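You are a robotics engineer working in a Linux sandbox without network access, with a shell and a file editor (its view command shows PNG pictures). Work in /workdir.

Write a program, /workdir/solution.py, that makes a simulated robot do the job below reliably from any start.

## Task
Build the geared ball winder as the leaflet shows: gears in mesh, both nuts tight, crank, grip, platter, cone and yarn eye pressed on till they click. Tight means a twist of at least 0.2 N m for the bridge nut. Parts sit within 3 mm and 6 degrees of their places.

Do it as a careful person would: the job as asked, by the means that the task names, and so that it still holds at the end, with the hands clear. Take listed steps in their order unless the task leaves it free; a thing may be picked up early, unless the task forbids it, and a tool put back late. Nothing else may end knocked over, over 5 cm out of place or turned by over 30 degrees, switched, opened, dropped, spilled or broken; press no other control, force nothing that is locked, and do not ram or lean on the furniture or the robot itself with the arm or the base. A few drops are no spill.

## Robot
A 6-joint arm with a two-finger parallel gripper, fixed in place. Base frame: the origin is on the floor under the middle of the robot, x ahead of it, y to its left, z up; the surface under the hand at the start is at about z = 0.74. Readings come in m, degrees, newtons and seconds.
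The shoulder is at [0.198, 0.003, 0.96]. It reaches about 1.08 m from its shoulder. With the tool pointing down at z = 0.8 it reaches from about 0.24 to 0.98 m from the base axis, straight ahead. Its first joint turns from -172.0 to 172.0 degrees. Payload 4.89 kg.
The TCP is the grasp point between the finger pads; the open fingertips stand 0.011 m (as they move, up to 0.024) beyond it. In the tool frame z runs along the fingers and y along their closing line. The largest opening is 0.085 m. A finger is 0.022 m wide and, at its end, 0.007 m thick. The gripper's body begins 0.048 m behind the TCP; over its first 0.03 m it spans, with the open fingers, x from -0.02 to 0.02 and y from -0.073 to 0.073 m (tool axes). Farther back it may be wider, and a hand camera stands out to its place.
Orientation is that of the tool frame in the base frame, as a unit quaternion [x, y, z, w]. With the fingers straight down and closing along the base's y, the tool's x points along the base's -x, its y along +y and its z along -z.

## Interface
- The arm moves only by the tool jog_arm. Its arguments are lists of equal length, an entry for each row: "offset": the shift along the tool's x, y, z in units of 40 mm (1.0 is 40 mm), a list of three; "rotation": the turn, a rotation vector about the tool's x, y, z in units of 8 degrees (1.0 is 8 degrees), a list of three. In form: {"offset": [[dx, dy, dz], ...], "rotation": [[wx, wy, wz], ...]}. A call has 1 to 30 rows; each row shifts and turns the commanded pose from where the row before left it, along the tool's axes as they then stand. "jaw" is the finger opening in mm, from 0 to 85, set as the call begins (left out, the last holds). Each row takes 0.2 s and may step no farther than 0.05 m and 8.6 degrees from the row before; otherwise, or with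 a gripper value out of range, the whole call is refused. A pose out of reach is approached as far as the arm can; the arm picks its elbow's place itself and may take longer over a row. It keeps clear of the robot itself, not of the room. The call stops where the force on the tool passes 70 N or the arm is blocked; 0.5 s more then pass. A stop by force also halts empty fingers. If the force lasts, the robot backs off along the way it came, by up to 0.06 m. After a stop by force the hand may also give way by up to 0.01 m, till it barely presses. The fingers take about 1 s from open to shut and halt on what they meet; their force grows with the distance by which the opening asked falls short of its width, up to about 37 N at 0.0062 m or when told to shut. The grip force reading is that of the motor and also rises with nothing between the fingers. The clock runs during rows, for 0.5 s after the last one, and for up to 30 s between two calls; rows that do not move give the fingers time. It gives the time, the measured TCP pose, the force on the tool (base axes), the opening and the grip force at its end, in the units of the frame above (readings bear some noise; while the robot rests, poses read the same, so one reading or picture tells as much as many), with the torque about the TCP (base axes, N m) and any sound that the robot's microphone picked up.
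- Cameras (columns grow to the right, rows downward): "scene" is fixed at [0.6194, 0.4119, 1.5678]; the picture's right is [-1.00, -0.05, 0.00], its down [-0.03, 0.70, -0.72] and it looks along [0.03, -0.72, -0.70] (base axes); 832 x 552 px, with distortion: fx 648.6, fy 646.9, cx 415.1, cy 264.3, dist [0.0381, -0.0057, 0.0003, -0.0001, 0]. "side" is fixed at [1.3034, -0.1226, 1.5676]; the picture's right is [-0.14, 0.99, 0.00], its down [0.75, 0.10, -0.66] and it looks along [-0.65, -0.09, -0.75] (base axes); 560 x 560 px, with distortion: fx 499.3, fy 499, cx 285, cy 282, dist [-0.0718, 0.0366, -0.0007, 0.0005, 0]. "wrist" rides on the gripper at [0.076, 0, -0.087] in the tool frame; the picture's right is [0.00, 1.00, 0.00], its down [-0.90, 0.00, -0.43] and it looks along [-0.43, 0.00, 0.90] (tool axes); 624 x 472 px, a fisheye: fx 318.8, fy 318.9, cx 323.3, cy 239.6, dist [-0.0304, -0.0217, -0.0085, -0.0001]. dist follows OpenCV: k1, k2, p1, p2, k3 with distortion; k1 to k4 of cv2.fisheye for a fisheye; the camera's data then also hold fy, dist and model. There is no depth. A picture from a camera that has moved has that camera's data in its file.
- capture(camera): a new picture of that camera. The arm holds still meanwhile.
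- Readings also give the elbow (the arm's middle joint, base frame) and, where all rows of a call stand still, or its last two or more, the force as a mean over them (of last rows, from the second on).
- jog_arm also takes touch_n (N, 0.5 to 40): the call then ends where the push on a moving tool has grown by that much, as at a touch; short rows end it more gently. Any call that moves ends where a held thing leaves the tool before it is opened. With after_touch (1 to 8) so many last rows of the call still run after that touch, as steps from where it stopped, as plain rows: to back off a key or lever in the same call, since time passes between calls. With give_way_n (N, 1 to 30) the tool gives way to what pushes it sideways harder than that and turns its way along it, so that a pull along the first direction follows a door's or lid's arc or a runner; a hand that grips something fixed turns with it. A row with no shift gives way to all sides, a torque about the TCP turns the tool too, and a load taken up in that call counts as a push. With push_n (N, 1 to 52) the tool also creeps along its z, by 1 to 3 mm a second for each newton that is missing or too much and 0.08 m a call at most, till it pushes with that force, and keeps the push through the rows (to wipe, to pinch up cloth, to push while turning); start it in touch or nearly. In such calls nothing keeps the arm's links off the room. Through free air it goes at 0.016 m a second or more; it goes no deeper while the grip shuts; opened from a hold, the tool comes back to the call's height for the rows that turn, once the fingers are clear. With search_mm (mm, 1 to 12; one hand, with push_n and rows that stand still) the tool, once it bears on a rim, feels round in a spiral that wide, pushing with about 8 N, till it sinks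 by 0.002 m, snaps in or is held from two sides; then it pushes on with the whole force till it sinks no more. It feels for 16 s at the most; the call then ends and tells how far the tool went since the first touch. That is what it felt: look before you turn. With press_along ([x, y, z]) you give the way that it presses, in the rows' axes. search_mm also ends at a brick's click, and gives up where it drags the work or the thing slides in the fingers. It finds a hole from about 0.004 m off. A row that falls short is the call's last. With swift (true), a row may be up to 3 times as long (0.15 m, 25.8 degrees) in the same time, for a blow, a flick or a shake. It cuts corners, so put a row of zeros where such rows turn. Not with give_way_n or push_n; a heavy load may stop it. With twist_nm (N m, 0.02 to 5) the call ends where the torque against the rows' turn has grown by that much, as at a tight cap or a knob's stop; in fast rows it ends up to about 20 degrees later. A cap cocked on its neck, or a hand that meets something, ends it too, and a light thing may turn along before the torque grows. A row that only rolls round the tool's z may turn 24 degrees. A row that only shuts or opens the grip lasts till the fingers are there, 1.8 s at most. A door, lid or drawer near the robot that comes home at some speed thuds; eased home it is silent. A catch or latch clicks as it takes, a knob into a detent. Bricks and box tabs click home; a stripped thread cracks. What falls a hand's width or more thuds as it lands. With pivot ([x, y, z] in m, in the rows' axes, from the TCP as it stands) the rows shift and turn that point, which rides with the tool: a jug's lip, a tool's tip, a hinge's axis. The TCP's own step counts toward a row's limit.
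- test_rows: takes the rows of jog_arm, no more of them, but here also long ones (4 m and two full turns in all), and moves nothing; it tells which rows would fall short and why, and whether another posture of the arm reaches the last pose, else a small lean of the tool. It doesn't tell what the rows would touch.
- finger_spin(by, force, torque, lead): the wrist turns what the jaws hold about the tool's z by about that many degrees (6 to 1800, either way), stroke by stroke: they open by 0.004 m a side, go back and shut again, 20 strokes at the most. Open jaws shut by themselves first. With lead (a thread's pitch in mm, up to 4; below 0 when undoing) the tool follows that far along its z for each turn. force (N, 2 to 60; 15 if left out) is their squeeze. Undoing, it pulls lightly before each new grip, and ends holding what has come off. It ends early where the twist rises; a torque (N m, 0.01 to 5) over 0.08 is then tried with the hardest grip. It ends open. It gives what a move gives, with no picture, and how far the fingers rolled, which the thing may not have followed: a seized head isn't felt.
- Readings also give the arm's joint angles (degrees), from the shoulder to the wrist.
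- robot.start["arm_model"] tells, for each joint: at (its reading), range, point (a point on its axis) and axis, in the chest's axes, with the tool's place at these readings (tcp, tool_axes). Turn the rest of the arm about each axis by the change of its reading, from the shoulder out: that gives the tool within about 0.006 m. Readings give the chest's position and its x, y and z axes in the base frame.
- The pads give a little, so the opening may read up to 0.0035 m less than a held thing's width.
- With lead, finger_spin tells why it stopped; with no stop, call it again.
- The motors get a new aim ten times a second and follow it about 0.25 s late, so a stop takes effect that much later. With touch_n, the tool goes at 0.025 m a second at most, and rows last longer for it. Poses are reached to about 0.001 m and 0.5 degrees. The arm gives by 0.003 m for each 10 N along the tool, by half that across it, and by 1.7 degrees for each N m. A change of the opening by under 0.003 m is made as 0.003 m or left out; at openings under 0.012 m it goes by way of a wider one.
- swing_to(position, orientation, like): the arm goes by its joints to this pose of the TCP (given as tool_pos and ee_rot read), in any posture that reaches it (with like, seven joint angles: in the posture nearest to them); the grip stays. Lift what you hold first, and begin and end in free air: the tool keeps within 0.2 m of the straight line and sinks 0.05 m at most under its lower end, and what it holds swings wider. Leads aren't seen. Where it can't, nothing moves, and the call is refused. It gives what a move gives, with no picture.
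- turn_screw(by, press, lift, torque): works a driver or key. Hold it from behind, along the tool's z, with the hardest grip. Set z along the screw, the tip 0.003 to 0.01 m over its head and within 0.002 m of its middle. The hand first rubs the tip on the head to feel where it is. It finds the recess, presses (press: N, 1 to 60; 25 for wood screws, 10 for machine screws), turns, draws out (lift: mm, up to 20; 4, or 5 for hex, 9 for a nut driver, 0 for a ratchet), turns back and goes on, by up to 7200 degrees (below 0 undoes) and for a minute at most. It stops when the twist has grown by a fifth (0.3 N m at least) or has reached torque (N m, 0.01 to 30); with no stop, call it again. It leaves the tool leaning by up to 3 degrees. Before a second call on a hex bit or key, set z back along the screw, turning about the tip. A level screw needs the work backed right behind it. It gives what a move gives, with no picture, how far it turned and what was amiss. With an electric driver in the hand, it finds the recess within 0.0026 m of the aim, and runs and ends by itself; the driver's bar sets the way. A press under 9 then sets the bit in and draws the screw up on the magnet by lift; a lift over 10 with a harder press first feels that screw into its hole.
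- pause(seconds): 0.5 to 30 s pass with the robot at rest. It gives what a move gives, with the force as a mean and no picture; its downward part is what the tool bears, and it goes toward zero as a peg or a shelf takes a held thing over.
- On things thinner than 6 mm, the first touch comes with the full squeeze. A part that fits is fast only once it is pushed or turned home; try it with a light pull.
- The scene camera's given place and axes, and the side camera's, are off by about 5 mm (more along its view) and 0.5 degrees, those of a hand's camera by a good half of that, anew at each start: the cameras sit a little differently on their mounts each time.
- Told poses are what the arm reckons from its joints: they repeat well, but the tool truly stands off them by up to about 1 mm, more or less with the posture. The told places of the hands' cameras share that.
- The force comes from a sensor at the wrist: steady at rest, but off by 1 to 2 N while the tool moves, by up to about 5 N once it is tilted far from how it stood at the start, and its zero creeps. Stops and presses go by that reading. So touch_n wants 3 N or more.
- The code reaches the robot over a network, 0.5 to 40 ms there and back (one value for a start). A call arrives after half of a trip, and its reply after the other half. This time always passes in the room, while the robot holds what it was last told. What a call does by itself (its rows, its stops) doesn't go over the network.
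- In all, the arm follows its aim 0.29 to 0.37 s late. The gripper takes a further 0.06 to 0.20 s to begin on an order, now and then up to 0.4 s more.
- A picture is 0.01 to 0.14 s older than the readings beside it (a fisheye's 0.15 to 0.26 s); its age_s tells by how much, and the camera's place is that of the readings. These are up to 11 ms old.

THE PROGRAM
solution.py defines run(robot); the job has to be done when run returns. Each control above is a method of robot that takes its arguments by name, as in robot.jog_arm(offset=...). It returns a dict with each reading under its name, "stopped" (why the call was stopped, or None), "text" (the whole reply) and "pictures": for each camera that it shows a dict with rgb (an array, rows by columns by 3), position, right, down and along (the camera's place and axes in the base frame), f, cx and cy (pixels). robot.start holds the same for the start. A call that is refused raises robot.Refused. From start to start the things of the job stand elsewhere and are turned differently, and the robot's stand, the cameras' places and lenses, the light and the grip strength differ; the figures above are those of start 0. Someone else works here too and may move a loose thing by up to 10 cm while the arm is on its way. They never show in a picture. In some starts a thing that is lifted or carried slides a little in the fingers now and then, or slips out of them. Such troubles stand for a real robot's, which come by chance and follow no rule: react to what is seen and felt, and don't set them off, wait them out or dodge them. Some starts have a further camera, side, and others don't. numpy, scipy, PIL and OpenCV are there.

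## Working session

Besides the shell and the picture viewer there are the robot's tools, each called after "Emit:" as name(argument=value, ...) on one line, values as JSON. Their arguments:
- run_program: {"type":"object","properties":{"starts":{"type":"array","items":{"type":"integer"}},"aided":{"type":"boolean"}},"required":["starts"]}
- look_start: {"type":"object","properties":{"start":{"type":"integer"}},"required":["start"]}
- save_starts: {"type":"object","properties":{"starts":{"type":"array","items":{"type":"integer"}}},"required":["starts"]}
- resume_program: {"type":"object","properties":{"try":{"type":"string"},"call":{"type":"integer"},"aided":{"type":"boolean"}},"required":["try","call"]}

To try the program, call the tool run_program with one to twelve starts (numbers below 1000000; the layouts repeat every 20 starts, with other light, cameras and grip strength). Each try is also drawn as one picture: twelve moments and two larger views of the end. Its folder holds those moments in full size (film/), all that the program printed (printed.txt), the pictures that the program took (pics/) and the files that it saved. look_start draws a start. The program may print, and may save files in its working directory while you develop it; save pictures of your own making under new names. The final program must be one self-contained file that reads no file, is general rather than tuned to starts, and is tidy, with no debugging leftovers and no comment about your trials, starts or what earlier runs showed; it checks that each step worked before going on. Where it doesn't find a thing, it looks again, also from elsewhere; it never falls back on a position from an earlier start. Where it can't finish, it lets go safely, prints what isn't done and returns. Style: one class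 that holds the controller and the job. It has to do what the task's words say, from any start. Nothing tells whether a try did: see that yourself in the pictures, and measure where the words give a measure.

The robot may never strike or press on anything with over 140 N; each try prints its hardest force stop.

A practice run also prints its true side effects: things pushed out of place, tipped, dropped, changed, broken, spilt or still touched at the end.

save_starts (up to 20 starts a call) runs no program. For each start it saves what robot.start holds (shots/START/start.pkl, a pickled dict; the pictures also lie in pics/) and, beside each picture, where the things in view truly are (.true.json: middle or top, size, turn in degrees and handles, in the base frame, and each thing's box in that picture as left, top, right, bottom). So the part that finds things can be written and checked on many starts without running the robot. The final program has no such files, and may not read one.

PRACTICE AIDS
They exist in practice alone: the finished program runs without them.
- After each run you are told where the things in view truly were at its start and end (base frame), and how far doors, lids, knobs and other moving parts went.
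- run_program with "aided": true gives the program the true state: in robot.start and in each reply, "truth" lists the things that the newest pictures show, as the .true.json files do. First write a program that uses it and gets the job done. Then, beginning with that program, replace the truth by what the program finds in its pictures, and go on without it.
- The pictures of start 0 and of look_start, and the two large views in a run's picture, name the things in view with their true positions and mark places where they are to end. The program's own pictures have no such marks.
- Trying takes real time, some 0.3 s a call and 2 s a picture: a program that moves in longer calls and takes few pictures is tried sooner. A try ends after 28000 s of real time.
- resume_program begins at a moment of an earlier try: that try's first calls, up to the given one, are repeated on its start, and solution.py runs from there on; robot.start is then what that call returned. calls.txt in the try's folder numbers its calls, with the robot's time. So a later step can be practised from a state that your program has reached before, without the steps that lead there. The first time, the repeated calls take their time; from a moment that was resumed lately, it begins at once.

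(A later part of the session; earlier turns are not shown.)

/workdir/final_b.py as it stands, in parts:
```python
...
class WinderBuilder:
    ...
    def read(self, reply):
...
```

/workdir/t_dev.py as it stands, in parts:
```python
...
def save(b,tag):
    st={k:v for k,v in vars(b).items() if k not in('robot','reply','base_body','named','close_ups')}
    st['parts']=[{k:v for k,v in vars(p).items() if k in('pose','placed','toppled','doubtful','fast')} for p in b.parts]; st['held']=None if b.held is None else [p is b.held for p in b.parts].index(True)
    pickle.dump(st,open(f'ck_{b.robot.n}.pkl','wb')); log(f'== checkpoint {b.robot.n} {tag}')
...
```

Emit:
run_program(starts=[20504,21507,22508,23509,24512,25514,26516,27517,28519,29503,30500,31502])

```text
start 20504: the program ran to its end; ended at 1200 s after 575 calls; force stops 0; side effects: none; picture: runs/044_start20504/film.png
truly, at the start (base frame, m): large gear middle [0.81, -0.131, 0.766], turned -135.0 degrees; middle gear middle [0.678, -0.025, 0.754], turned 80.0 degrees; small gear middle [0.73, 0.033, 0.766], turned 54.0 degrees; gear bridge middle [0.887, -0.004, 0.76], turned -135.0 degrees; bridge spacer middle [0.652, -0.354, 0.755], turned -117.0 degrees; bridge spacer middle [0.583, -0.114, 0.755], turned 50.0 degrees; guide pillar middle [0.371, -0.576, 0.792], turned -135.0 degrees; bridge nut middle [0.723, -0.279, 0.756], turned 23.0 degrees; bridge nut middle [0.459, -0.192, 0.756], turned 104.0 degrees; winder crank middle [0.326, -0.338, 0.761], turned 60.0 degrees; crank grip middle [0.321, -0.459, 0.76], turned -110.0 degrees; cone platter middle [0.463, -0.432, 0.758], turned 16.0 degrees; winding cone middle [0.263, -0.409, 0.77], turned 56.0 degrees; yarn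 eye middle [0.402, -0.346, 0.756], turned -179.0 degrees; cream napkin middle [0.343, -0.756, 0.762], its own corners [[0.45, -0.764, 0.741], [0.337, -0.822, 0.741], [0.272, -0.848, 0.741], [0.36, -0.696, 0.785]], 24% lying open
truly, at the end (base frame, m): large gear middle [0.65, -0.206, 0.789], turned -147.0 degrees; middle gear middle [0.602, -0.255, 0.777], turned 102.0 degrees; small gear middle [0.571, -0.285, 0.789], turned 15.0 degrees; gear bridge middle [0.601, -0.255, 0.787], turned -135.0 degrees; bridge spacer middle [0.562, -0.215, 0.776], turned -102.0 degrees; bridge spacer middle [0.641, -0.294, 0.776], turned 38.0 degrees; guide pillar middle [0.497, -0.282, 0.795], turned -103.0 degrees; bridge nut middle [0.562, -0.215, 0.799], turned 14.0 degrees; bridge nut middle [0.641, -0.294, 0.799], turned 74.0 degrees; winder crank middle [0.667, -0.189, 0.81], turned -135.0 degrees; crank grip middle [0.687, -0.169, 0.827], turned 180.0 degrees; cone platter middle [0.571, -0.285, 0.808], turned 31.0 degrees; winding cone middle [0.569, -0.287, 0.846], turned -136.0 degrees; yarn eye middle [0.497, -0.282, 0.845], turned 46.0 degrees; cream napkin middle [0.343, -0.756, 0.762], its own corners [[0.45, -0.764, 0.741], [0.337, -0.822, 0.741], [0.272, -0.848, 0.741], [0.36, -0.696, 0.785]], 24% lying open
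The winder is built.

start 21507: the program ran to its end; ended at 1233 s after 600 calls; force stops 0; side effects: none; picture: runs/044_start21507/film.png
truly, at the start (base frame, m): large gear middle [0.739, -0.202, 0.766], turned -135.0 degrees; middle gear middle [0.658, -0.143, 0.754], turned 148.0 degrees; small gear middle [0.631, -0.04, 0.766], turned -158.0 degrees; gear bridge middle [0.817, -0.074, 0.76], turned -135.0 degrees; bridge spacer middle [0.373, -0.246, 0.755], turned -125.0 degrees; bridge spacer middle [0.481, -0.191, 0.755], turned -135.0 degrees; guide pillar middle [0.301, -0.647, 0.792], turned -135.0 degrees; bridge nut middle [0.441, -0.212, 0.756], turned 71.0 degrees; bridge nut middle [0.521, -0.114, 0.756], turned 49.0 degrees; winder crank middle [0.344, -0.472, 0.761], turned -120.0 degrees; crank grip middle [0.251, -0.354, 0.76], turned 130.0 degrees; cone platter middle [0.39, -0.6, 0.758], turned 70.0 degrees; winding cone middle [0.291, -0.536, 0.77], turned 135.0 degrees; yarn eye middle [0.249, -0.628, 0.756], turned 105.0 degrees; ball winder base middle [0.537, -0.318, 0.777], turned -135.0 degrees; ball winder kit board middle [0.506, -0.286, 0.753], turned -135.0 degrees
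truly, at the end (base frame, m): large gear middle [0.58, -0.276, 0.789], turned -135.0 degrees; middle gear middle [0.531, -0.325, 0.777], turned -169.0 degrees; small gear middle [0.5, -0.356, 0.789], turned 165.0 degrees; gear bridge middle [0.531, -0.326, 0.787], turned -135.0 degrees; bridge spacer middle [0.492, -0.286, 0.776], turned -128.0 degrees; bridge spacer middle [0.571, -0.365, 0.776], turned -147.0 degrees; guide pillar middle [0.426, -0.353, 0.795], turned -117.0 degrees; bridge nut middle [0.57, -0.365, 0.799], turned 14.0 degrees; bridge nut middle [0.491, -0.286, 0.799], turned -15.0 degrees; winder crank middle [0.596, -0.26, 0.81], turned -135.0 degrees; crank grip middle [0.617, -0.24, 0.827], turned 139.0 degrees; cone platter middle [0.5, -0.356, 0.808], turned 100.0 degrees; winding cone middle [0.498, -0.358, 0.846], turned -134.0 degrees; yarn eye middle [0.426, -0.353, 0.845], turned 46.0 degrees; ball winder base middle [0.538, -0.318, 0.777], turned -135.0 degrees; ball winder kit board middle [0.506, -0.286, 0.753], turned -135.0 degrees
The winder is built.

start 22508: the program ran to its end; ended at 1280 s after 616 calls; force stops 0; side effects: none; picture: runs/044_start22508/film.png
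truly, at the start (base frame, m): large gear middle [0.916, -0.237, 0.766], turned -135.0 degrees; middle gear middle [0.811, -0.147, 0.754], turned -173.0 degrees; small gear middle [0.853, -0.02, 0.766], turned 110.0 degrees; gear bridge middle [0.994, -0.109, 0.76], turned -135.0 degrees; bridge spacer middle [0.641, -0.258, 0.755], turned 132.0 degrees; bridge spacer middle [0.618, -0.233, 0.755], turned -118.0 degrees; guide pillar middle [0.478, -0.682, 0.792], turned -135.0 degrees; bridge nut middle [0.605, -0.314, 0.756], turned -130.0 degrees; bridge nut middle [0.549, -0.321, 0.756], turned 118.0 degrees; winder crank middle [0.518, -0.472, 0.761], turned 94.0 degrees; crank grip middle [0.409, -0.419, 0.76], turned 149.0 degrees; cone platter middle [0.535, -0.602, 0.758], turned -59.0 degrees; winding cone middle [0.408, -0.737, 0.759], turned -59.0 degrees; yarn eye middle [0.354, -0.549, 0.756], turned 66.0 degrees; ball winder kit board middle [0.682, -0.321, 0.753], turned -135.0 degrees; ball winder base middle [0.714, -0.353, 0.777], turned -135.0 degrees
truly, at the end (base frame, m): large gear middle [0.757, -0.311, 0.789], turned -135.0 degrees; middle gear middle [0.707, -0.361, 0.777], turned -147.0 degrees; small gear middle [0.678, -0.391, 0.789], turned 75.0 degrees; gear bridge middle [0.708, -0.36, 0.787], turned -135.0 degrees; bridge spacer middle [0.669, -0.321, 0.776], turned 126.0 degrees; bridge spacer middle [0.748, -0.4, 0.776], turned -134.0 degrees; guide pillar middle [0.603, -0.389, 0.795], turned -110.0 degrees; bridge nut middle [0.668, -0.321, 0.799], turned -138.0 degrees; bridge nut middle [0.747, -0.4, 0.799], turned 102.0 degrees; winder crank middle [0.774, -0.295, 0.81], turned -135.0 degrees; crank grip middle [0.794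, -0.274, 0.827], turned -165.0 degrees; cone platter middle [0.678, -0.391, 0.808], turned -45.0 degrees; winding cone middle [0.676, -0.393, 0.846], turned -135.0 degrees; yarn eye middle [0.603, -0.389, 0.845], turned 45.0 degrees; ball winder kit board middle [0.683, -0.322, 0.753], turned -135.0 degrees; ball winder base middle [0.715, -0.354, 0.777], turned -135.0 degrees
The winder is built.

start 23509: the program ran to its end; ended at 1357 s after 658 calls; force stops 0; side effects: none; picture: runs/044_start23509/film.png
truly, at the start (base frame, m): large gear middle [0.808, -0.24, 0.766], turned 132.0 degrees; middle gear middle [0.711, -0.209, 0.754], turned -135.0 degrees; small gear middle [0.816, -0.055, 0.766], turned 58.0 degrees; gear bridge middle [0.887, -0.145, 0.76], turned -135.0 degrees; bridge spacer middle [0.66, -0.489, 0.755], turned 124.0 degrees; bridge spacer middle [0.629, -0.206, 0.755], turned -20.0 degrees; guide pillar middle [0.371, -0.718, 0.792], turned -135.0 degrees; bridge nut middle [0.573, -0.231, 0.756], turned 75.0 degrees; bridge nut middle [0.425, -0.347, 0.756], turned -157.0 degrees; winder crank middle [0.311, -0.444, 0.761], turned 167.0 degrees; crank grip middle [0.282, -0.531, 0.76], turned 105.0 degrees; cone platter middle [0.442, -0.644, 0.758], turned 111.0 degrees; winding cone middle [0.236, -0.733, 0.761], turned -97.0 degrees; yarn eye middle [0.38, -0.537, 0.756], turned 10.0 degrees; cream napkin middle [0.343, -0.897, 0.762], its own corners [[0.45, -0.905, 0.741], [0.337, -0.964, 0.741], [0.272, -0.99, 0.741], [0.36, -0.837, 0.785]], 24% lying open
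truly, at the end (base frame, m): large gear middle [0.65, -0.347, 0.789], turned 117.0 degrees; middle gear middle [0.601, -0.396, 0.777], turned -101.0 degrees; small gear middle [0.572, -0.427, 0.789], turned 14.0 degrees; gear bridge middle [0.601, -0.396, 0.787], turned -135.0 degrees; bridge spacer middle [0.642, -0.436, 0.776], turned 127.0 degrees; bridge spacer middle [0.562, -0.357, 0.776], turned -33.0 degrees; guide pillar middle [0.497, -0.424, 0.795], turned -122.0 degrees; bridge nut middle [0.562, -0.356, 0.799], turned 15.0 degrees; bridge nut middle [0.641, -0.436, 0.799], turned 164.0 degrees; winder crank middle [0.668, -0.331, 0.81], turned -137.0 degrees; crank grip middle [0.688, -0.312, 0.827], turned 136.0 degrees; cone platter middle [0.572, -0.427, 0.808], turned 141.0 degrees; winding cone middle [0.57, -0.428, 0.846], turned -135.0 degrees; yarn eye middle [0.497, -0.424, 0.845], turned 45.0 degrees; cream napkin middle [0.343, -0.897, 0.762], its own corners [[0.45, -0.905, 0.741], [0.337, -0.964, 0.741], [0.272, -0.99, 0.741], [0.36, -0.837, 0.785]], 24% lying open
The winder is built.

start 24512: the program ran to its end; ended at 1246 s after 602 calls; force stops 0; side effects: none; picture: runs/044_start24512/film.png
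truly, at the start (base frame, m): large gear middle [0.88, -0.201, 0.766], turned -135.0 degrees; middle gear middle [0.72, -0.083, 0.754], turned 18.0 degrees; small gear middle [0.817, -0.077, 0.766], turned -29.0 degrees; gear bridge middle [0.958, -0.074, 0.76], turned -135.0 degrees; bridge spacer middle [0.577, -0.182, 0.755], turned -17.0 degrees; bridge spacer middle [0.841, -0.3, 0.755], turned 145.0 degrees; guide pillar middle [0.442, -0.647, 0.792], turned -135.0 degrees; bridge nut middle [0.645, -0.203, 0.756], turned -78.0 degrees; bridge nut middle [0.525, -0.278, 0.756], turned 122.0 degrees; winder crank middle [0.473, -0.432, 0.761], turned -135.0 degrees; crank grip middle [0.358, -0.532, 0.76], turned -124.0 degrees; cone platter middle [0.516, -0.571, 0.758], turned -87.0 degrees; winding cone middle [0.408, -0.415, 0.769], turned 24.0 degrees; yarn eye middle [0.438, -0.506, 0.756], turned 84.0 degrees; ball winder kit board middle [0.647, -0.286, 0.753], turned -135.0 degrees; ball winder base middle [0.679, -0.318, 0.777], turned -135.0 degrees
truly, at the end (base frame, m): large gear middle [0.722, -0.276, 0.789], turned -146.0 degrees; middle gear middle [0.672, -0.325, 0.777], turned 56.0 degrees; small gear middle [0.642, -0.355, 0.789], turned -45.0 degrees; gear bridge middle [0.672, -0.325, 0.787], turned -135.0 degrees; bridge spacer middle [0.633, -0.286, 0.776], turned -32.0 degrees; bridge spacer middle [0.712, -0.364, 0.776], turned 128.0 degrees; guide pillar middle [0.568, -0.353, 0.795], turned -104.0 degrees; bridge nut middle [0.633, -0.285, 0.799], turned -107.0 degrees; bridge nut middle [0.712, -0.365, 0.799], turned 104.0 degrees; winder crank middle [0.738, -0.259, 0.81], turned -135.0 degrees; crank grip middle [0.758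, -0.239, 0.827], turned -177.0 degrees; cone platter middle [0.642, -0.355, 0.808], turned -74.0 degrees; winding cone middle [0.64, -0.357, 0.846], turned -135.0 degrees; yarn eye middle [0.568, -0.353, 0.845], turned 45.0 degrees; ball winder kit board middle [0.647, -0.286, 0.753], turned -135.0 degrees; ball winder base middle [0.679, -0.318, 0.777], turned -135.0 degrees
The winder is built.

start 25514: the program ran to its end; ended at 1306 s after 622 calls; force stops 0; side effects: none; picture: runs/044_start25514/film.png
truly, at the start (base frame, m): large gear middle [0.896, -0.183, 0.766], turned 43.0 degrees; middle gear middle [0.766, -0.102, 0.754], turned -16.0 degrees; small gear middle [0.832, -0.002, 0.766], turned 77.0 degrees; gear bridge middle [0.958, -0.074, 0.76], turned -135.0 degrees; bridge spacer middle [0.734, -0.16, 0.755], turned 95.0 degrees; bridge spacer middle [0.655, -0.147, 0.755], turned 1.0 degrees; guide pillar middle [0.442, -0.647, 0.792], turned -135.0 degrees; bridge nut middle [0.591, -0.225, 0.756], turned 151.0 degrees; bridge nut middle [0.758, -0.384, 0.756], turned 119.0 degrees; winder crank middle [0.347, -0.397, 0.761], turned 161.0 degrees; crank grip middle [0.431, -0.458, 0.76], turned -122.0 degrees; cone platter middle [0.354, -0.585, 0.758], turned -24.0 degrees; winding cone middle [0.477, -0.705, 0.767], turned -175.0 degrees; yarn eye middle [0.468, -0.407, 0.756], turned 179.0 degrees; ball winder kit board middle [0.647, -0.286, 0.753], turned -135.0 degrees; ball winder base middle [0.679, -0.318, 0.777], turned -135.0 degrees
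truly, at the end (base frame, m): large gear middle [0.722, -0.276, 0.789], turned 33.0 degrees; middle gear middle [0.672, -0.325, 0.777], turned 11.0 degrees; small gear middle [0.642, -0.355, 0.789], turned 45.0 degrees; gear bridge middle [0.673, -0.325, 0.787], turned -135.0 degrees; bridge spacer middle [0.713, -0.365, 0.776], turned 83.0 degrees; bridge spacer middle [0.633, -0.286, 0.776], turned -13.0 degrees; guide pillar middle [0.568, -0.353, 0.795], turned -108.0 degrees; bridge nut middle [0.712, -0.364, 0.799], turned 135.0 degrees; bridge nut middle [0.633, -0.285, 0.799], turned 102.0 degrees; winder crank middle [0.739, -0.259, 0.81], turned -136.0 degrees; crank grip middle [0.759, -0.24, 0.827], turned 164.0 degrees; cone platter middle [0.642, -0.355, 0.808], turned 4.0 degrees; winding cone middle [0.64, -0.357, 0.846], turned -135.0 degrees; yarn eye middle [0.568, -0.353, 0.845], turned 45.0 degrees; ball winder kit board middle [0.647, -0.286, 0.753], turned -135.0 degrees; ball winder base middle [0.679, -0.318, 0.777], turned -135.0 degrees
The winder is built.

start 26516: the program ran to its end; ended at 1432 s after 686 calls; force stops 0; side effects: none; picture: runs/044_start26516/film.png
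truly, at the start (base frame, m): large gear middle [0.845, -0.166, 0.766], turned -135.0 degrees; middle gear middle [0.746, -0.102, 0.754], turned -135.0 degrees; small gear middle [0.806, -0.069, 0.766], turned 137.0 degrees; gear bridge middle [0.923, -0.039, 0.76], turned -135.0 degrees; bridge spacer middle [0.791, -0.283, 0.755], turned 129.0 degrees; bridge spacer middle [0.426, -0.261, 0.755], turned 114.0 degrees; guide pillar middle [0.407, -0.611, 0.792], turned -135.0 degrees; bridge nut middle [0.603, -0.116, 0.756], turned -57.0 degrees; bridge nut middle [0.655, -0.09, 0.756], turned -101.0 degrees; winder crank middle [0.328, -0.402, 0.761], turned -132.0 degrees; crank grip middle [0.274, -0.489, 0.76], turned -97.0 degrees; cone platter middle [0.391, -0.487, 0.758], turned 125.0 degrees; winding cone middle [0.34, -0.603, 0.767], turned 113.0 degrees; yarn eye middle [0.403, -0.366, 0.756], turned -160.0 degrees; ball winder kit board middle [0.612, -0.251, 0.753], turned -135.0 degrees; ball winder base middle [0.644, -0.283, 0.777], turned -135.0 degrees
truly, at the end (base frame, m): large gear middle [0.686, -0.241, 0.789], turned -147.0 degrees; middle gear middle [0.637, -0.29, 0.777], turned -102.0 degrees; small gear middle [0.606, -0.32, 0.789], turned 108.0 degrees; gear bridge middle [0.638, -0.29, 0.787], turned -135.0 degrees; bridge spacer middle [0.677, -0.329, 0.776], turned 116.0 degrees; bridge spacer middle [0.598, -0.25, 0.776], turned 112.0 degrees; guide pillar middle [0.533, -0.317, 0.795], turned -109.0 degrees; bridge nut middle [0.597, -0.25, 0.799], turned -109.0 degrees; bridge nut middle [0.676, -0.329, 0.799], turned -129.0 degrees; winder crank middle [0.703, -0.224, 0.81], turned -135.0 degrees; crank grip middle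 [0.723, -0.204, 0.827], turned 177.0 degrees; cone platter middle [0.606, -0.32, 0.808], turned 142.0 degrees; winding cone middle [0.604, -0.321, 0.846], turned -136.0 degrees; yarn eye middle [0.533, -0.317, 0.845], turned -135.0 degrees; ball winder kit board middle [0.612, -0.251, 0.753], turned -135.0 degrees; ball winder base middle [0.644, -0.283, 0.777], turned -135.0 degrees
The winder is built.

start 27517: the program ran to its end; ended at 1284 s after 601 calls; force stops 0; side effects: none; picture: runs/044_start27517/film.png
truly, at the start (base frame, m): large gear middle [0.801, -0.182, 0.766], turned 33.0 degrees; middle gear middle [0.711, -0.138, 0.754], turned -135.0 degrees; small gear middle [0.757, -0.058, 0.766], turned 172.0 degrees; gear bridge middle [0.887, -0.074, 0.76], turned -135.0 degrees; bridge spacer middle [0.518, -0.271, 0.755], turned 134.0 degrees; bridge spacer middle [0.646, -0.431, 0.755], turned -114.0 degrees; guide pillar middle [0.371, -0.647, 0.792], turned -135.0 degrees; bridge nut middle [0.651, -0.114, 0.756], turned -174.0 degrees; bridge nut middle [0.439, -0.304, 0.756], turned -135.0 degrees; winder crank middle [0.403, -0.546, 0.761], turned 165.0 degrees; crank grip middle [0.328, -0.433, 0.76], turned 167.0 degrees; cone platter middle [0.499, -0.512, 0.758], turned -135.0 degrees; winding cone middle [0.447, -0.682, 0.765], turned 23.0 degrees; yarn eye middle [0.282, -0.455, 0.756], turned -154.0 degrees; cream napkin middle [0.343, -0.826, 0.762], its own corners [[0.451, -0.834, 0.741], [0.337, -0.893, 0.741], [0.273, -0.919, 0.741], [0.361, -0.766, 0.785]], 24% lying open
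truly, at the end (base frame, m): large gear middle [0.651, -0.276, 0.789], turned 21.0 degrees; middle gear middle [0.601, -0.325, 0.777], turned -102.0 degrees; small gear middle [0.571, -0.355, 0.789], turned 135.0 degrees; gear bridge middle [0.601, -0.325, 0.787], turned -135.0 degrees; bridge spacer middle [0.642, -0.365, 0.776], turned 137.0 degrees; bridge spacer middle [0.562, -0.285, 0.776], turned -113.0 degrees; guide pillar middle [0.498, -0.353, 0.795], turned -107.0 degrees; bridge nut middle [0.641, -0.365, 0.799], turned 131.0 degrees; bridge nut middle [0.562, -0.285, 0.799], turned -137.0 degrees; winder crank middle [0.668, -0.26, 0.81], turned -136.0 degrees; crank grip middle [0.688, -0.24, 0.827], turned 164.0 degrees; cone platter middle [0.571, -0.355, 0.808], turned -120.0 degrees; winding cone middle [0.569, -0.357, 0.846], turned -135.0 degrees; yarn eye middle [0.498, -0.353, 0.845], turned 45.0 degrees; cream napkin middle [0.343, -0.826, 0.762], its own corners [[0.451, -0.834, 0.741], [0.337, -0.893, 0.741], [0.273, -0.919, 0.741], [0.361, -0.766, 0.785]], 24% lying open
The winder is built.

start 28519: the program ran to its end; ended at 1256 s after 629 calls; force stops 0; side effects: none; picture: runs/044_start28519/film.png
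truly, at the start (base frame, m): large gear middle [0.704, -0.166, 0.766], turned -135.0 degrees; middle gear middle [0.546, -0.031, 0.754], turned -17.0 degrees; small gear middle [0.695, 0.041, 0.766], turned 37.0 degrees; gear bridge middle [0.781, -0.039, 0.76], turned -135.0 degrees; bridge spacer middle [0.492, -0.071, 0.755], turned -171.0 degrees; bridge spacer middle [0.601, -0.155, 0.755], turned 7.0 degrees; guide pillar middle [0.265, -0.612, 0.792], turned -135.0 degrees; bridge nut middle [0.46, -0.155, 0.756], turned -49.0 degrees; bridge nut middle [0.625, -0.319, 0.756], turned 53.0 degrees; winder crank middle [0.24, -0.357, 0.761], turned 54.0 degrees; crank grip middle [0.19, -0.611, 0.755], turned 175.0 degrees; cone platter middle [0.329, -0.542, 0.758], turned 70.0 degrees; winding cone middle [0.148, -0.411, 0.77], turned 173.0 degrees; yarn eye middle [0.179, -0.502, 0.756], turned 68.0 degrees; cream napkin middle [0.237, -0.791, 0.762], its own corners [[0.344, -0.799, 0.741], [0.231, -0.857, 0.741], [0.167, -0.884, 0.741], [0.254, -0.731, 0.785]], 24% lying open
truly, at the end (base frame, m): large gear middle [0.545, -0.241, 0.789], turned -147.0 degrees; middle gear middle [0.496, -0.29, 0.777], turned 12.0 degrees; small gear middle [0.465, -0.319, 0.789], turned -16.0 degrees; gear bridge middle [0.495, -0.289, 0.787], turned -135.0 degrees; bridge spacer middle [0.536, -0.329, 0.776], turned 173.0 degrees; bridge spacer middle [0.456, -0.25, 0.776], turned -7.0 degrees; guide pillar middle [0.392, -0.317, 0.795], turned -117.0 degrees; bridge nut middle [0.535, -0.329, 0.799], turned -90.0 degrees; bridge nut middle [0.456, -0.25, 0.799], turned 47.0 degrees; winder crank middle [0.561, -0.224, 0.81], turned -135.0 degrees; crank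 grip middle [0.582, -0.204, 0.827], turned -172.0 degrees; cone platter middle [0.465, -0.319, 0.808], turned 103.0 degrees; winding cone middle [0.463, -0.321, 0.846], turned -134.0 degrees; yarn eye middle [0.392, -0.317, 0.845], turned 45.0 degrees; cream napkin middle [0.237, -0.791, 0.762], its own corners [[0.344, -0.799, 0.741], [0.231, -0.857, 0.741], [0.167, -0.884, 0.741], [0.254, -0.731, 0.785]], 24% lying open
The winder is built.

start 29503: the program ran to its end; ended at 1331 s after 804 calls; force stops 0; side effects: none; picture: runs/044_start29503/film.png
truly, at the start (base frame, m): large gear middle [0.618, -0.021, 0.766], turned 58.0 degrees; middle gear middle [0.64, -0.138, 0.754], turned -135.0 degrees; small gear middle [0.728, -0.2, 0.766], turned 38.0 degrees; gear bridge middle [0.817, -0.074, 0.76], turned -135.0 degrees; bridge spacer middle [0.519, -0.196, 0.755], turned -73.0 degrees; bridge spacer middle [0.498, -0.121, 0.755], turned -71.0 degrees; guide pillar middle [0.301, -0.647, 0.792], turned -135.0 degrees; bridge nut middle [0.411, -0.278, 0.756], turned -153.0 degrees; bridge nut middle [0.465, -0.18, 0.756], turned -49.0 degrees; winder crank middle [0.211, -0.486, 0.761], turned 105.0 degrees; crank grip middle [0.172, -0.552, 0.76], turned -87.0 degrees; cone platter middle [0.343, -0.464, 0.758], turned -57.0 degrees; winding cone middle [0.426, -0.751, 0.761], turned -103.0 degrees; yarn eye middle [0.295, -0.398, 0.756], turned 141.0 degrees; ball winder base middle [0.538, -0.318, 0.777], turned -135.0 degrees; ball winder kit board middle [0.506, -0.286, 0.753], turned -135.0 degrees
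truly, at the end (base frame, m): large gear middle [0.58, -0.276, 0.789], turned 32.0 degrees; middle gear middle [0.531, -0.325, 0.777], turned -101.0 degrees; small gear middle [0.501, -0.355, 0.789], turned 15.0 degrees; gear bridge middle [0.531, -0.325, 0.787], turned -135.0 degrees; bridge spacer middle [0.571, -0.365, 0.776], turned -79.0 degrees; bridge spacer middle [0.491, -0.285, 0.776], turned -86.0 degrees; guide pillar middle [0.427, -0.353, 0.795], turned -122.0 degrees; bridge nut middle [0.571, -0.364, 0.799], turned 165.0 degrees; bridge nut middle [0.491, -0.285, 0.799], turned -79.0 degrees; winder crank middle [0.597, -0.259, 0.81], turned -136.0 degrees; crank grip middle [0.617, -0.24, 0.827], turned 26.0 degrees; cone platter middle [0.501, -0.355, 0.808], turned -27.0 degrees; winding cone middle [0.499, -0.357, 0.846], turned -135.0 degrees; yarn eye middle [0.427, -0.353, 0.845], turned 46.0 degrees; ball winder base middle [0.538, -0.318, 0.777], turned -135.0 degrees; ball winder kit board middle [0.506, -0.286, 0.753], turned -135.0 degrees
The winder is built.

start 30500: the program ran to its end; ended at 1331 s after 656 calls; force stops 0; side effects: none; picture: runs/044_start30500/film.png
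truly, at the start (base frame, m): large gear middle [0.892, -0.159, 0.766], turned -42.0 degrees; middle gear middle [0.781, -0.138, 0.754], turned -135.0 degrees; small gear middle [0.841, -0.012, 0.766], turned -158.0 degrees; gear bridge middle [0.958, -0.074, 0.76], turned -135.0 degrees; bridge spacer middle [0.718, -0.12, 0.755], turned 67.0 degrees; bridge spacer middle [0.622, -0.213, 0.755], turned 172.0 degrees; guide pillar middle [0.442, -0.647, 0.792], turned -135.0 degrees; bridge nut middle [0.535, -0.23, 0.756], turned 94.0 degrees; bridge nut middle [0.809, -0.212, 0.756], turned 43.0 degrees; winder crank middle [0.397, -0.616, 0.761], turned 25.0 degrees; crank grip middle [0.45, -0.523, 0.76], turned 41.0 degrees; cone platter middle [0.537, -0.596, 0.758], turned 121.0 degrees; winding cone middle [0.242, -0.705, 0.759], turned 40.0 degrees; yarn eye middle [0.409, -0.403, 0.756], turned -113.0 degrees; ball winder kit board middle [0.647, -0.286, 0.753], turned -135.0 degrees; ball winder base middle [0.679, -0.318, 0.777], turned -135.0 degrees
truly, at the end (base frame, m): large gear middle [0.721, -0.275, 0.789], turned -51.0 degrees; middle gear middle [0.672, -0.325, 0.777], turned -101.0 degrees; small gear middle [0.642, -0.355, 0.789], turned 163.0 degrees; gear bridge middle [0.672, -0.325, 0.787], turned -135.0 degrees; bridge spacer middle [0.633, -0.286, 0.776], turned 51.0 degrees; bridge spacer middle [0.712, -0.365, 0.776], turned -178.0 degrees; guide pillar middle [0.568, -0.353, 0.795], turned -105.0 degrees; bridge nut middle [0.632, -0.285, 0.799], turned 40.0 degrees; bridge nut middle [0.712, -0.364, 0.799], turned 12.0 degrees; winder crank middle [0.738, -0.259, 0.81], turned -136.0 degrees; crank grip middle [0.758,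 -0.239, 0.827], turned 125.0 degrees; cone platter middle [0.642, -0.355, 0.808], turned 134.0 degrees; winding cone middle [0.64, -0.357, 0.846], turned -135.0 degrees; yarn eye middle [0.568, -0.353, 0.845], turned 45.0 degrees; ball winder kit board middle [0.647, -0.286, 0.753], turned -135.0 degrees; ball winder base middle [0.679, -0.318, 0.777], turned -135.0 degrees
The winder is built.

start 31502: the program ran to its end; ended at 1252 s after 600 calls; force stops 0; side effects: none; picture: runs/044_start31502/film.png
truly, at the start (base frame, m): large gear middle [0.82, -0.321, 0.766], turned 146.0 degrees; middle gear middle [0.67, -0.26, 0.754], turned -158.0 degrees; small gear middle [0.775, -0.126, 0.766], turned 21.0 degrees; gear bridge middle [0.888, -0.215, 0.76], turned -135.0 degrees; bridge spacer middle [0.639, -0.583, 0.755], turned -66.0 degrees; bridge spacer middle [0.59, -0.261, 0.755], turned -132.0 degrees; guide pillar middle [0.372, -0.788, 0.792], turned -135.0 degrees; bridge nut middle [0.523, -0.356, 0.756], turned 1.0 degrees; bridge nut middle [0.439, -0.445, 0.756], turned -135.0 degrees; winder crank middle [0.353, -0.531, 0.761], turned -68.0 degrees; crank grip middle [0.479, -0.634, 0.76], turned 0.0 degrees; cone platter middle [0.248, -0.61, 0.758], turned 137.0 degrees; winding cone middle [0.388, -0.617, 0.77], turned 69.0 degrees; yarn eye middle [0.476, -0.752, 0.756], turned 137.0 degrees
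truly, at the end (base frame, m): large gear middle [0.651, -0.417, 0.789], turned 141.0 degrees; middle gear middle [0.602, -0.467, 0.777], turned -124.0 degrees; small gear middle [0.572, -0.497, 0.789], turned -15.0 degrees; gear bridge middle [0.601, -0.466, 0.787], turned -135.0 degrees; bridge spacer middle [0.642, -0.506, 0.776], turned -67.0 degrees; bridge spacer middle [0.562, -0.427, 0.776], turned -157.0 degrees; guide pillar middle [0.498, -0.494, 0.795], turned -120.0 degrees; bridge nut middle [0.562, -0.427, 0.799], turned -77.0 degrees; bridge nut middle [0.641, -0.506, 0.799], turned -169.0 degrees; winder crank middle [0.668, -0.401, 0.81], turned -135.0 degrees; crank grip middle [0.688, -0.38, 0.827], turned 45.0 degrees; cone platter middle [0.572, -0.497, 0.808], turned 166.0 degrees; winding cone middle [0.57, -0.499, 0.846], turned -135.0 degrees; yarn eye middle [0.498, -0.494, 0.845], turned 46.0 degrees
The winder is built.
```

```bash
cd /workdir && cat > d46.py <<'E'
import glob, json, difflib, numpy as np
def seq(run):
    f=sorted(glob.glob(f'runs/{run}/pics/*_wrist.json'),key=lambda x:int(x.split('/')[-1].split('_')[0]))[1:]
    return np.array([json.load(open(x))['position'] for x in f])*1000
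base={4:'035_start204',7:'041_start407',8:'041_start408',9:'041_start409',12:'041_start412',14:'041_start414',16:'041_start416',17:'041_start417',19:'036_start219',3:'043_start463',0:'043_start440',2:'035_start202'}
for d in sorted(glob.glob('runs/044_*')):
    run=d[5:]; lay=int(run.split('start')[1])%20
    a,b=seq(run),seq(base[lay]); D=np.linalg.norm(a[:,None]-b[None],axis=2)<45
    L=np.zeros((len(a)+1,len(b)+1),int)
    for i in range(len(a))[::-1]:
        for j in range(len(b))[::-1]: L[i,j]=max(L[i+1,j],L[i,j+1],L[i+1,j+1]+D[i,j])
    i=j=0; extra=[]
    while i<len(a):
        if j<len(b) and D[i,j] and L[i,j]==L[i+1,j+1]+1: i+=1; j+=1
        elif j<len(b) and L[i,j]==L[i,j+1]: j+=1
        else: extra.append(i); i+=1
    caps=[int(l.split()[0]) for l in open(f'{d}/calls.txt') if 'capture' in l]
    drops=open(f'runs/{base[lay]}/log.txt').read().count('left the tool')
    print(run,len(a),len(b),'base drops',drops,[caps[k] for k in extra])
E
python3 d46.py; cmp solution.py final_b.py && echo final in place
```

```text
044_start20504 104 107 base drops 0 [94]
044_start21507 109 109 base drops 0 [130, 167, 173, 177, 183, 233, 243, 248, 252, 257, 263, 271, 285, 535]
044_start22508 112 110 base drops 0 [193, 204, 239, 249, 253, 259]
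044_start23509 119 119 base drops 0 [102, 106, 111, 117, 175, 197, 201, 206, 212, 268, 303]
044_start24512 109 110 base drops 0 []
044_start25514 112 110 base drops 0 [179, 183, 188, 194, 385]
044_start26516 124 120 base drops 0 [94, 207, 211, 216, 222, 277, 525, 553, 557, 562, 568, 660, 671, 675]
044_start27517 109 111 base drops 0 []
044_start28519 111 112 base drops 0 [115, 227, 237, 241, 247, 315, 361, 372, 376, 389, 395, 423, 429, 455, 510]
044_start29503 113 111 base drops 0 [94, 98, 103, 109, 124]
044_start30500 116 113 base drops 0 [130, 276, 323, 327, 342]
044_start31502 109 105 base drops 0 [218, 222, 257, 266, 272, 286]
final in place
```

View /workdir/runs/044_start29503/film.png

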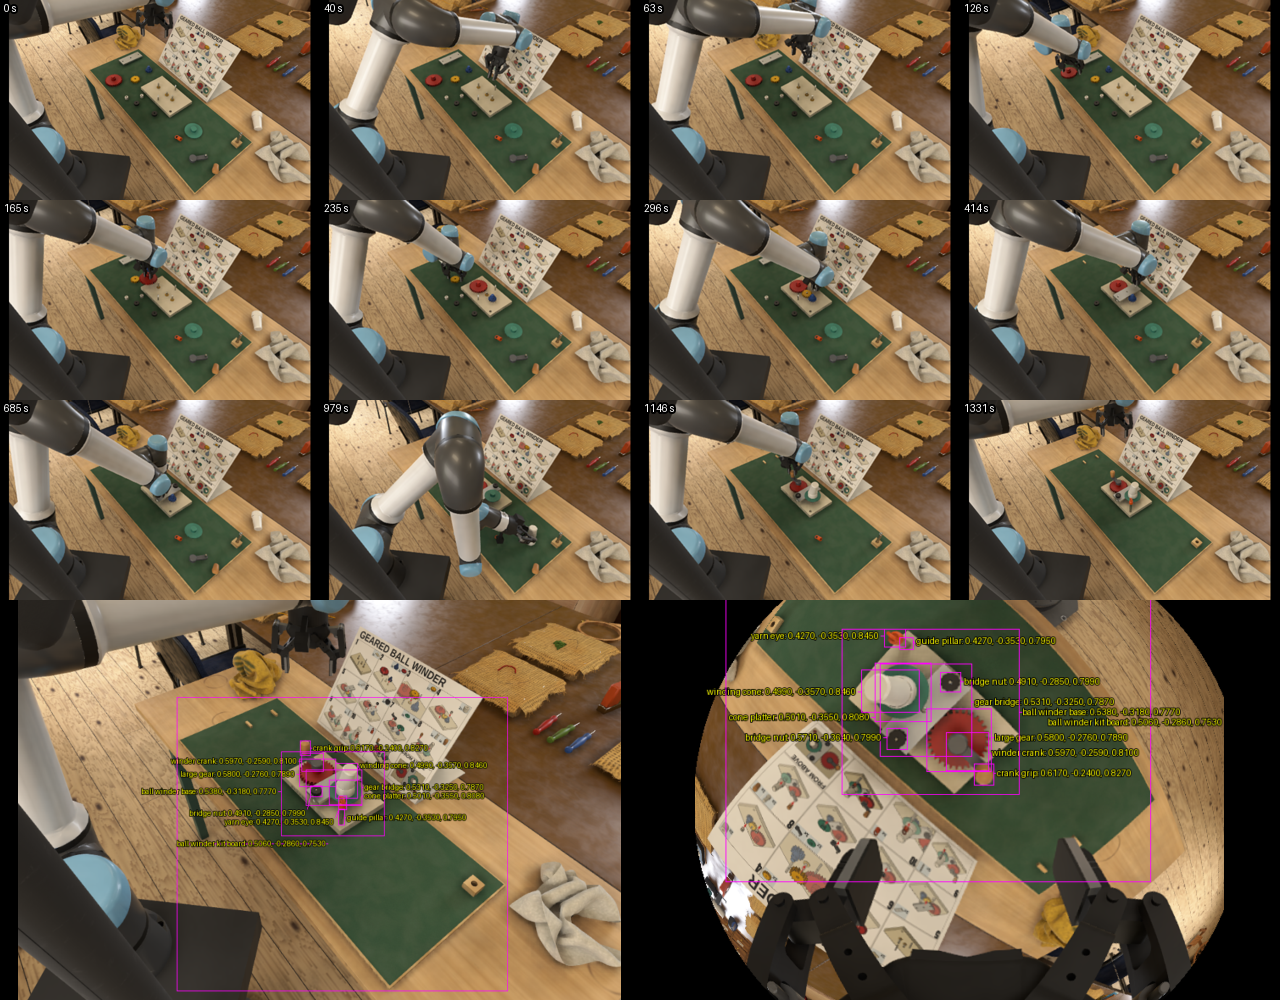

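```bash
cd /workdir && cat > mont2.py <<'E'
import sys, glob
from PIL import Image, ImageDraw
rows=[('044_start23509',102),('044_start25514',179),('044_start26516',207),('044_start26516',553),('044_start29503',98),('044_start31502',218),('044_start30500',323)]
w,h=360,272
im=Image.new('RGB',(5*w,len(rows)*h))
for r,(run,n) in enumerate(rows):
    caps=[int(l.split()[0]) for l in open(f'runs/{run}/calls.txt') if 'capture' in l]
    f=sorted(glob.glob(f'runs/{run}/pics/*_wrist.png'),key=lambda x:int(x.split('/')[-1].split('_')[0]))[1:]
    k=caps.index(n)
    for c,i in enumerate(range(k-2,k+3)):
        a=Image.open(f[i]).convert('RGB').resize((w,h)); ImageDraw.Draw(a).text((4,4),f'{run[9:]} {caps[i]}',fill=(255,255,0))
        im.paste(a,(c*w,r*h))
im.save('/tmp/mont.png')
E
python3 mont2.py
```

```text
(no output)
```

View /tmp/mont.png

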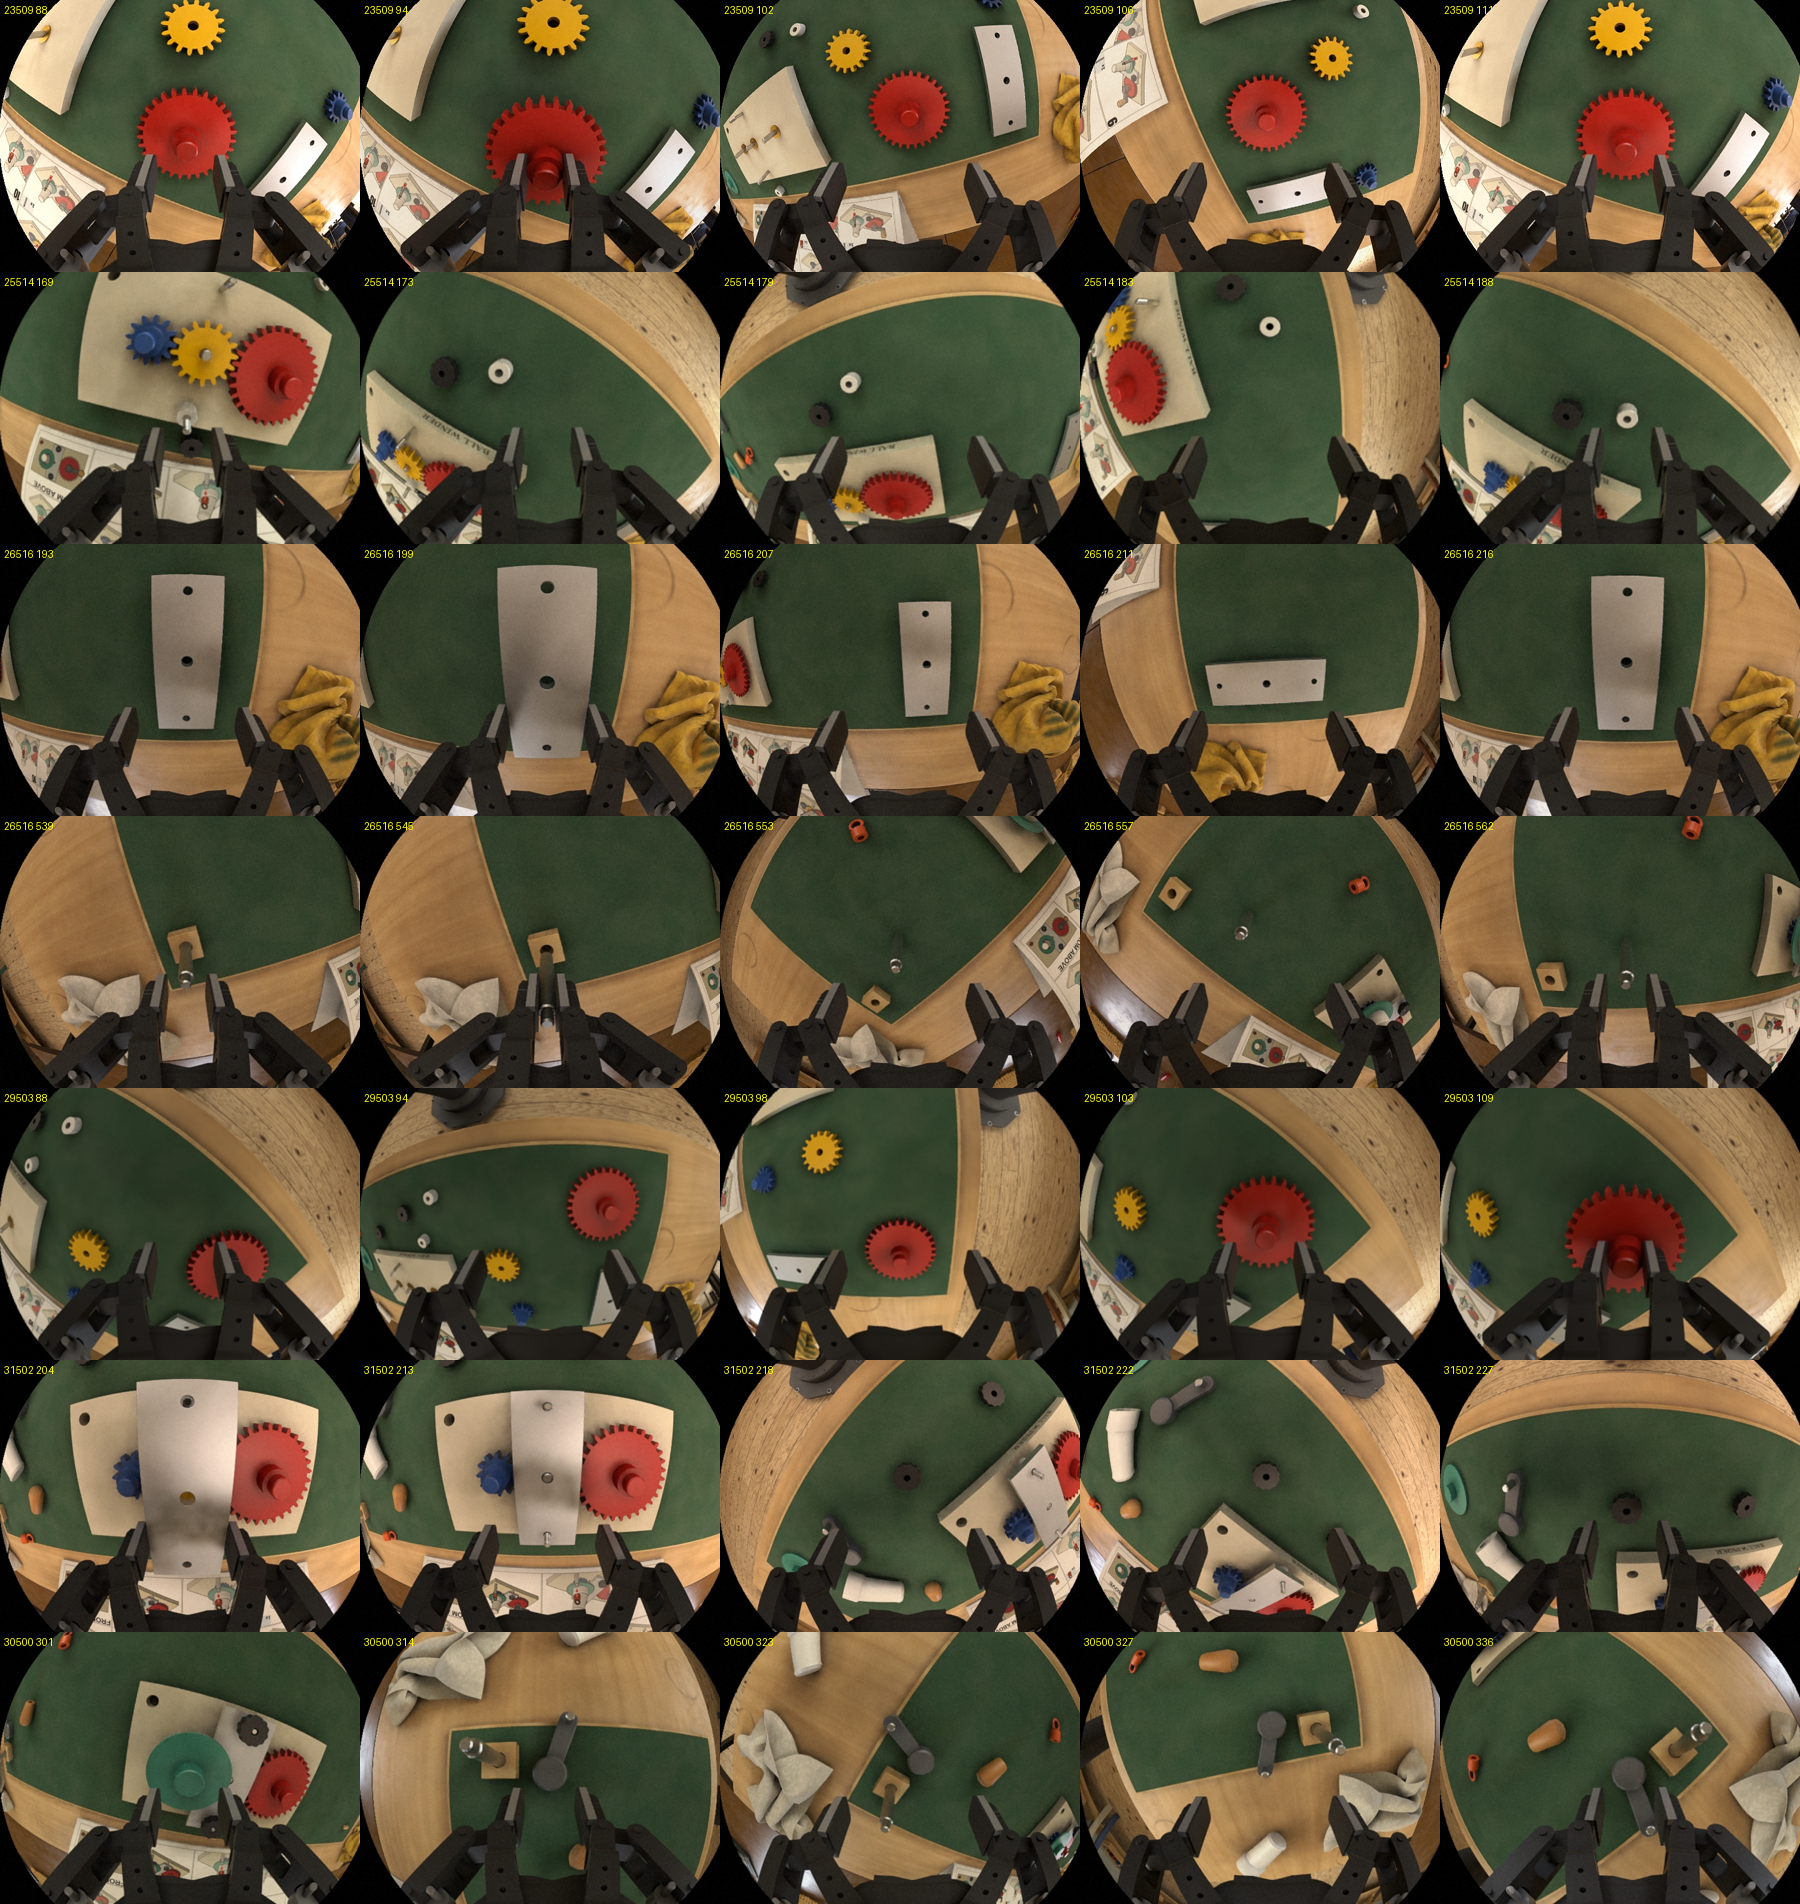

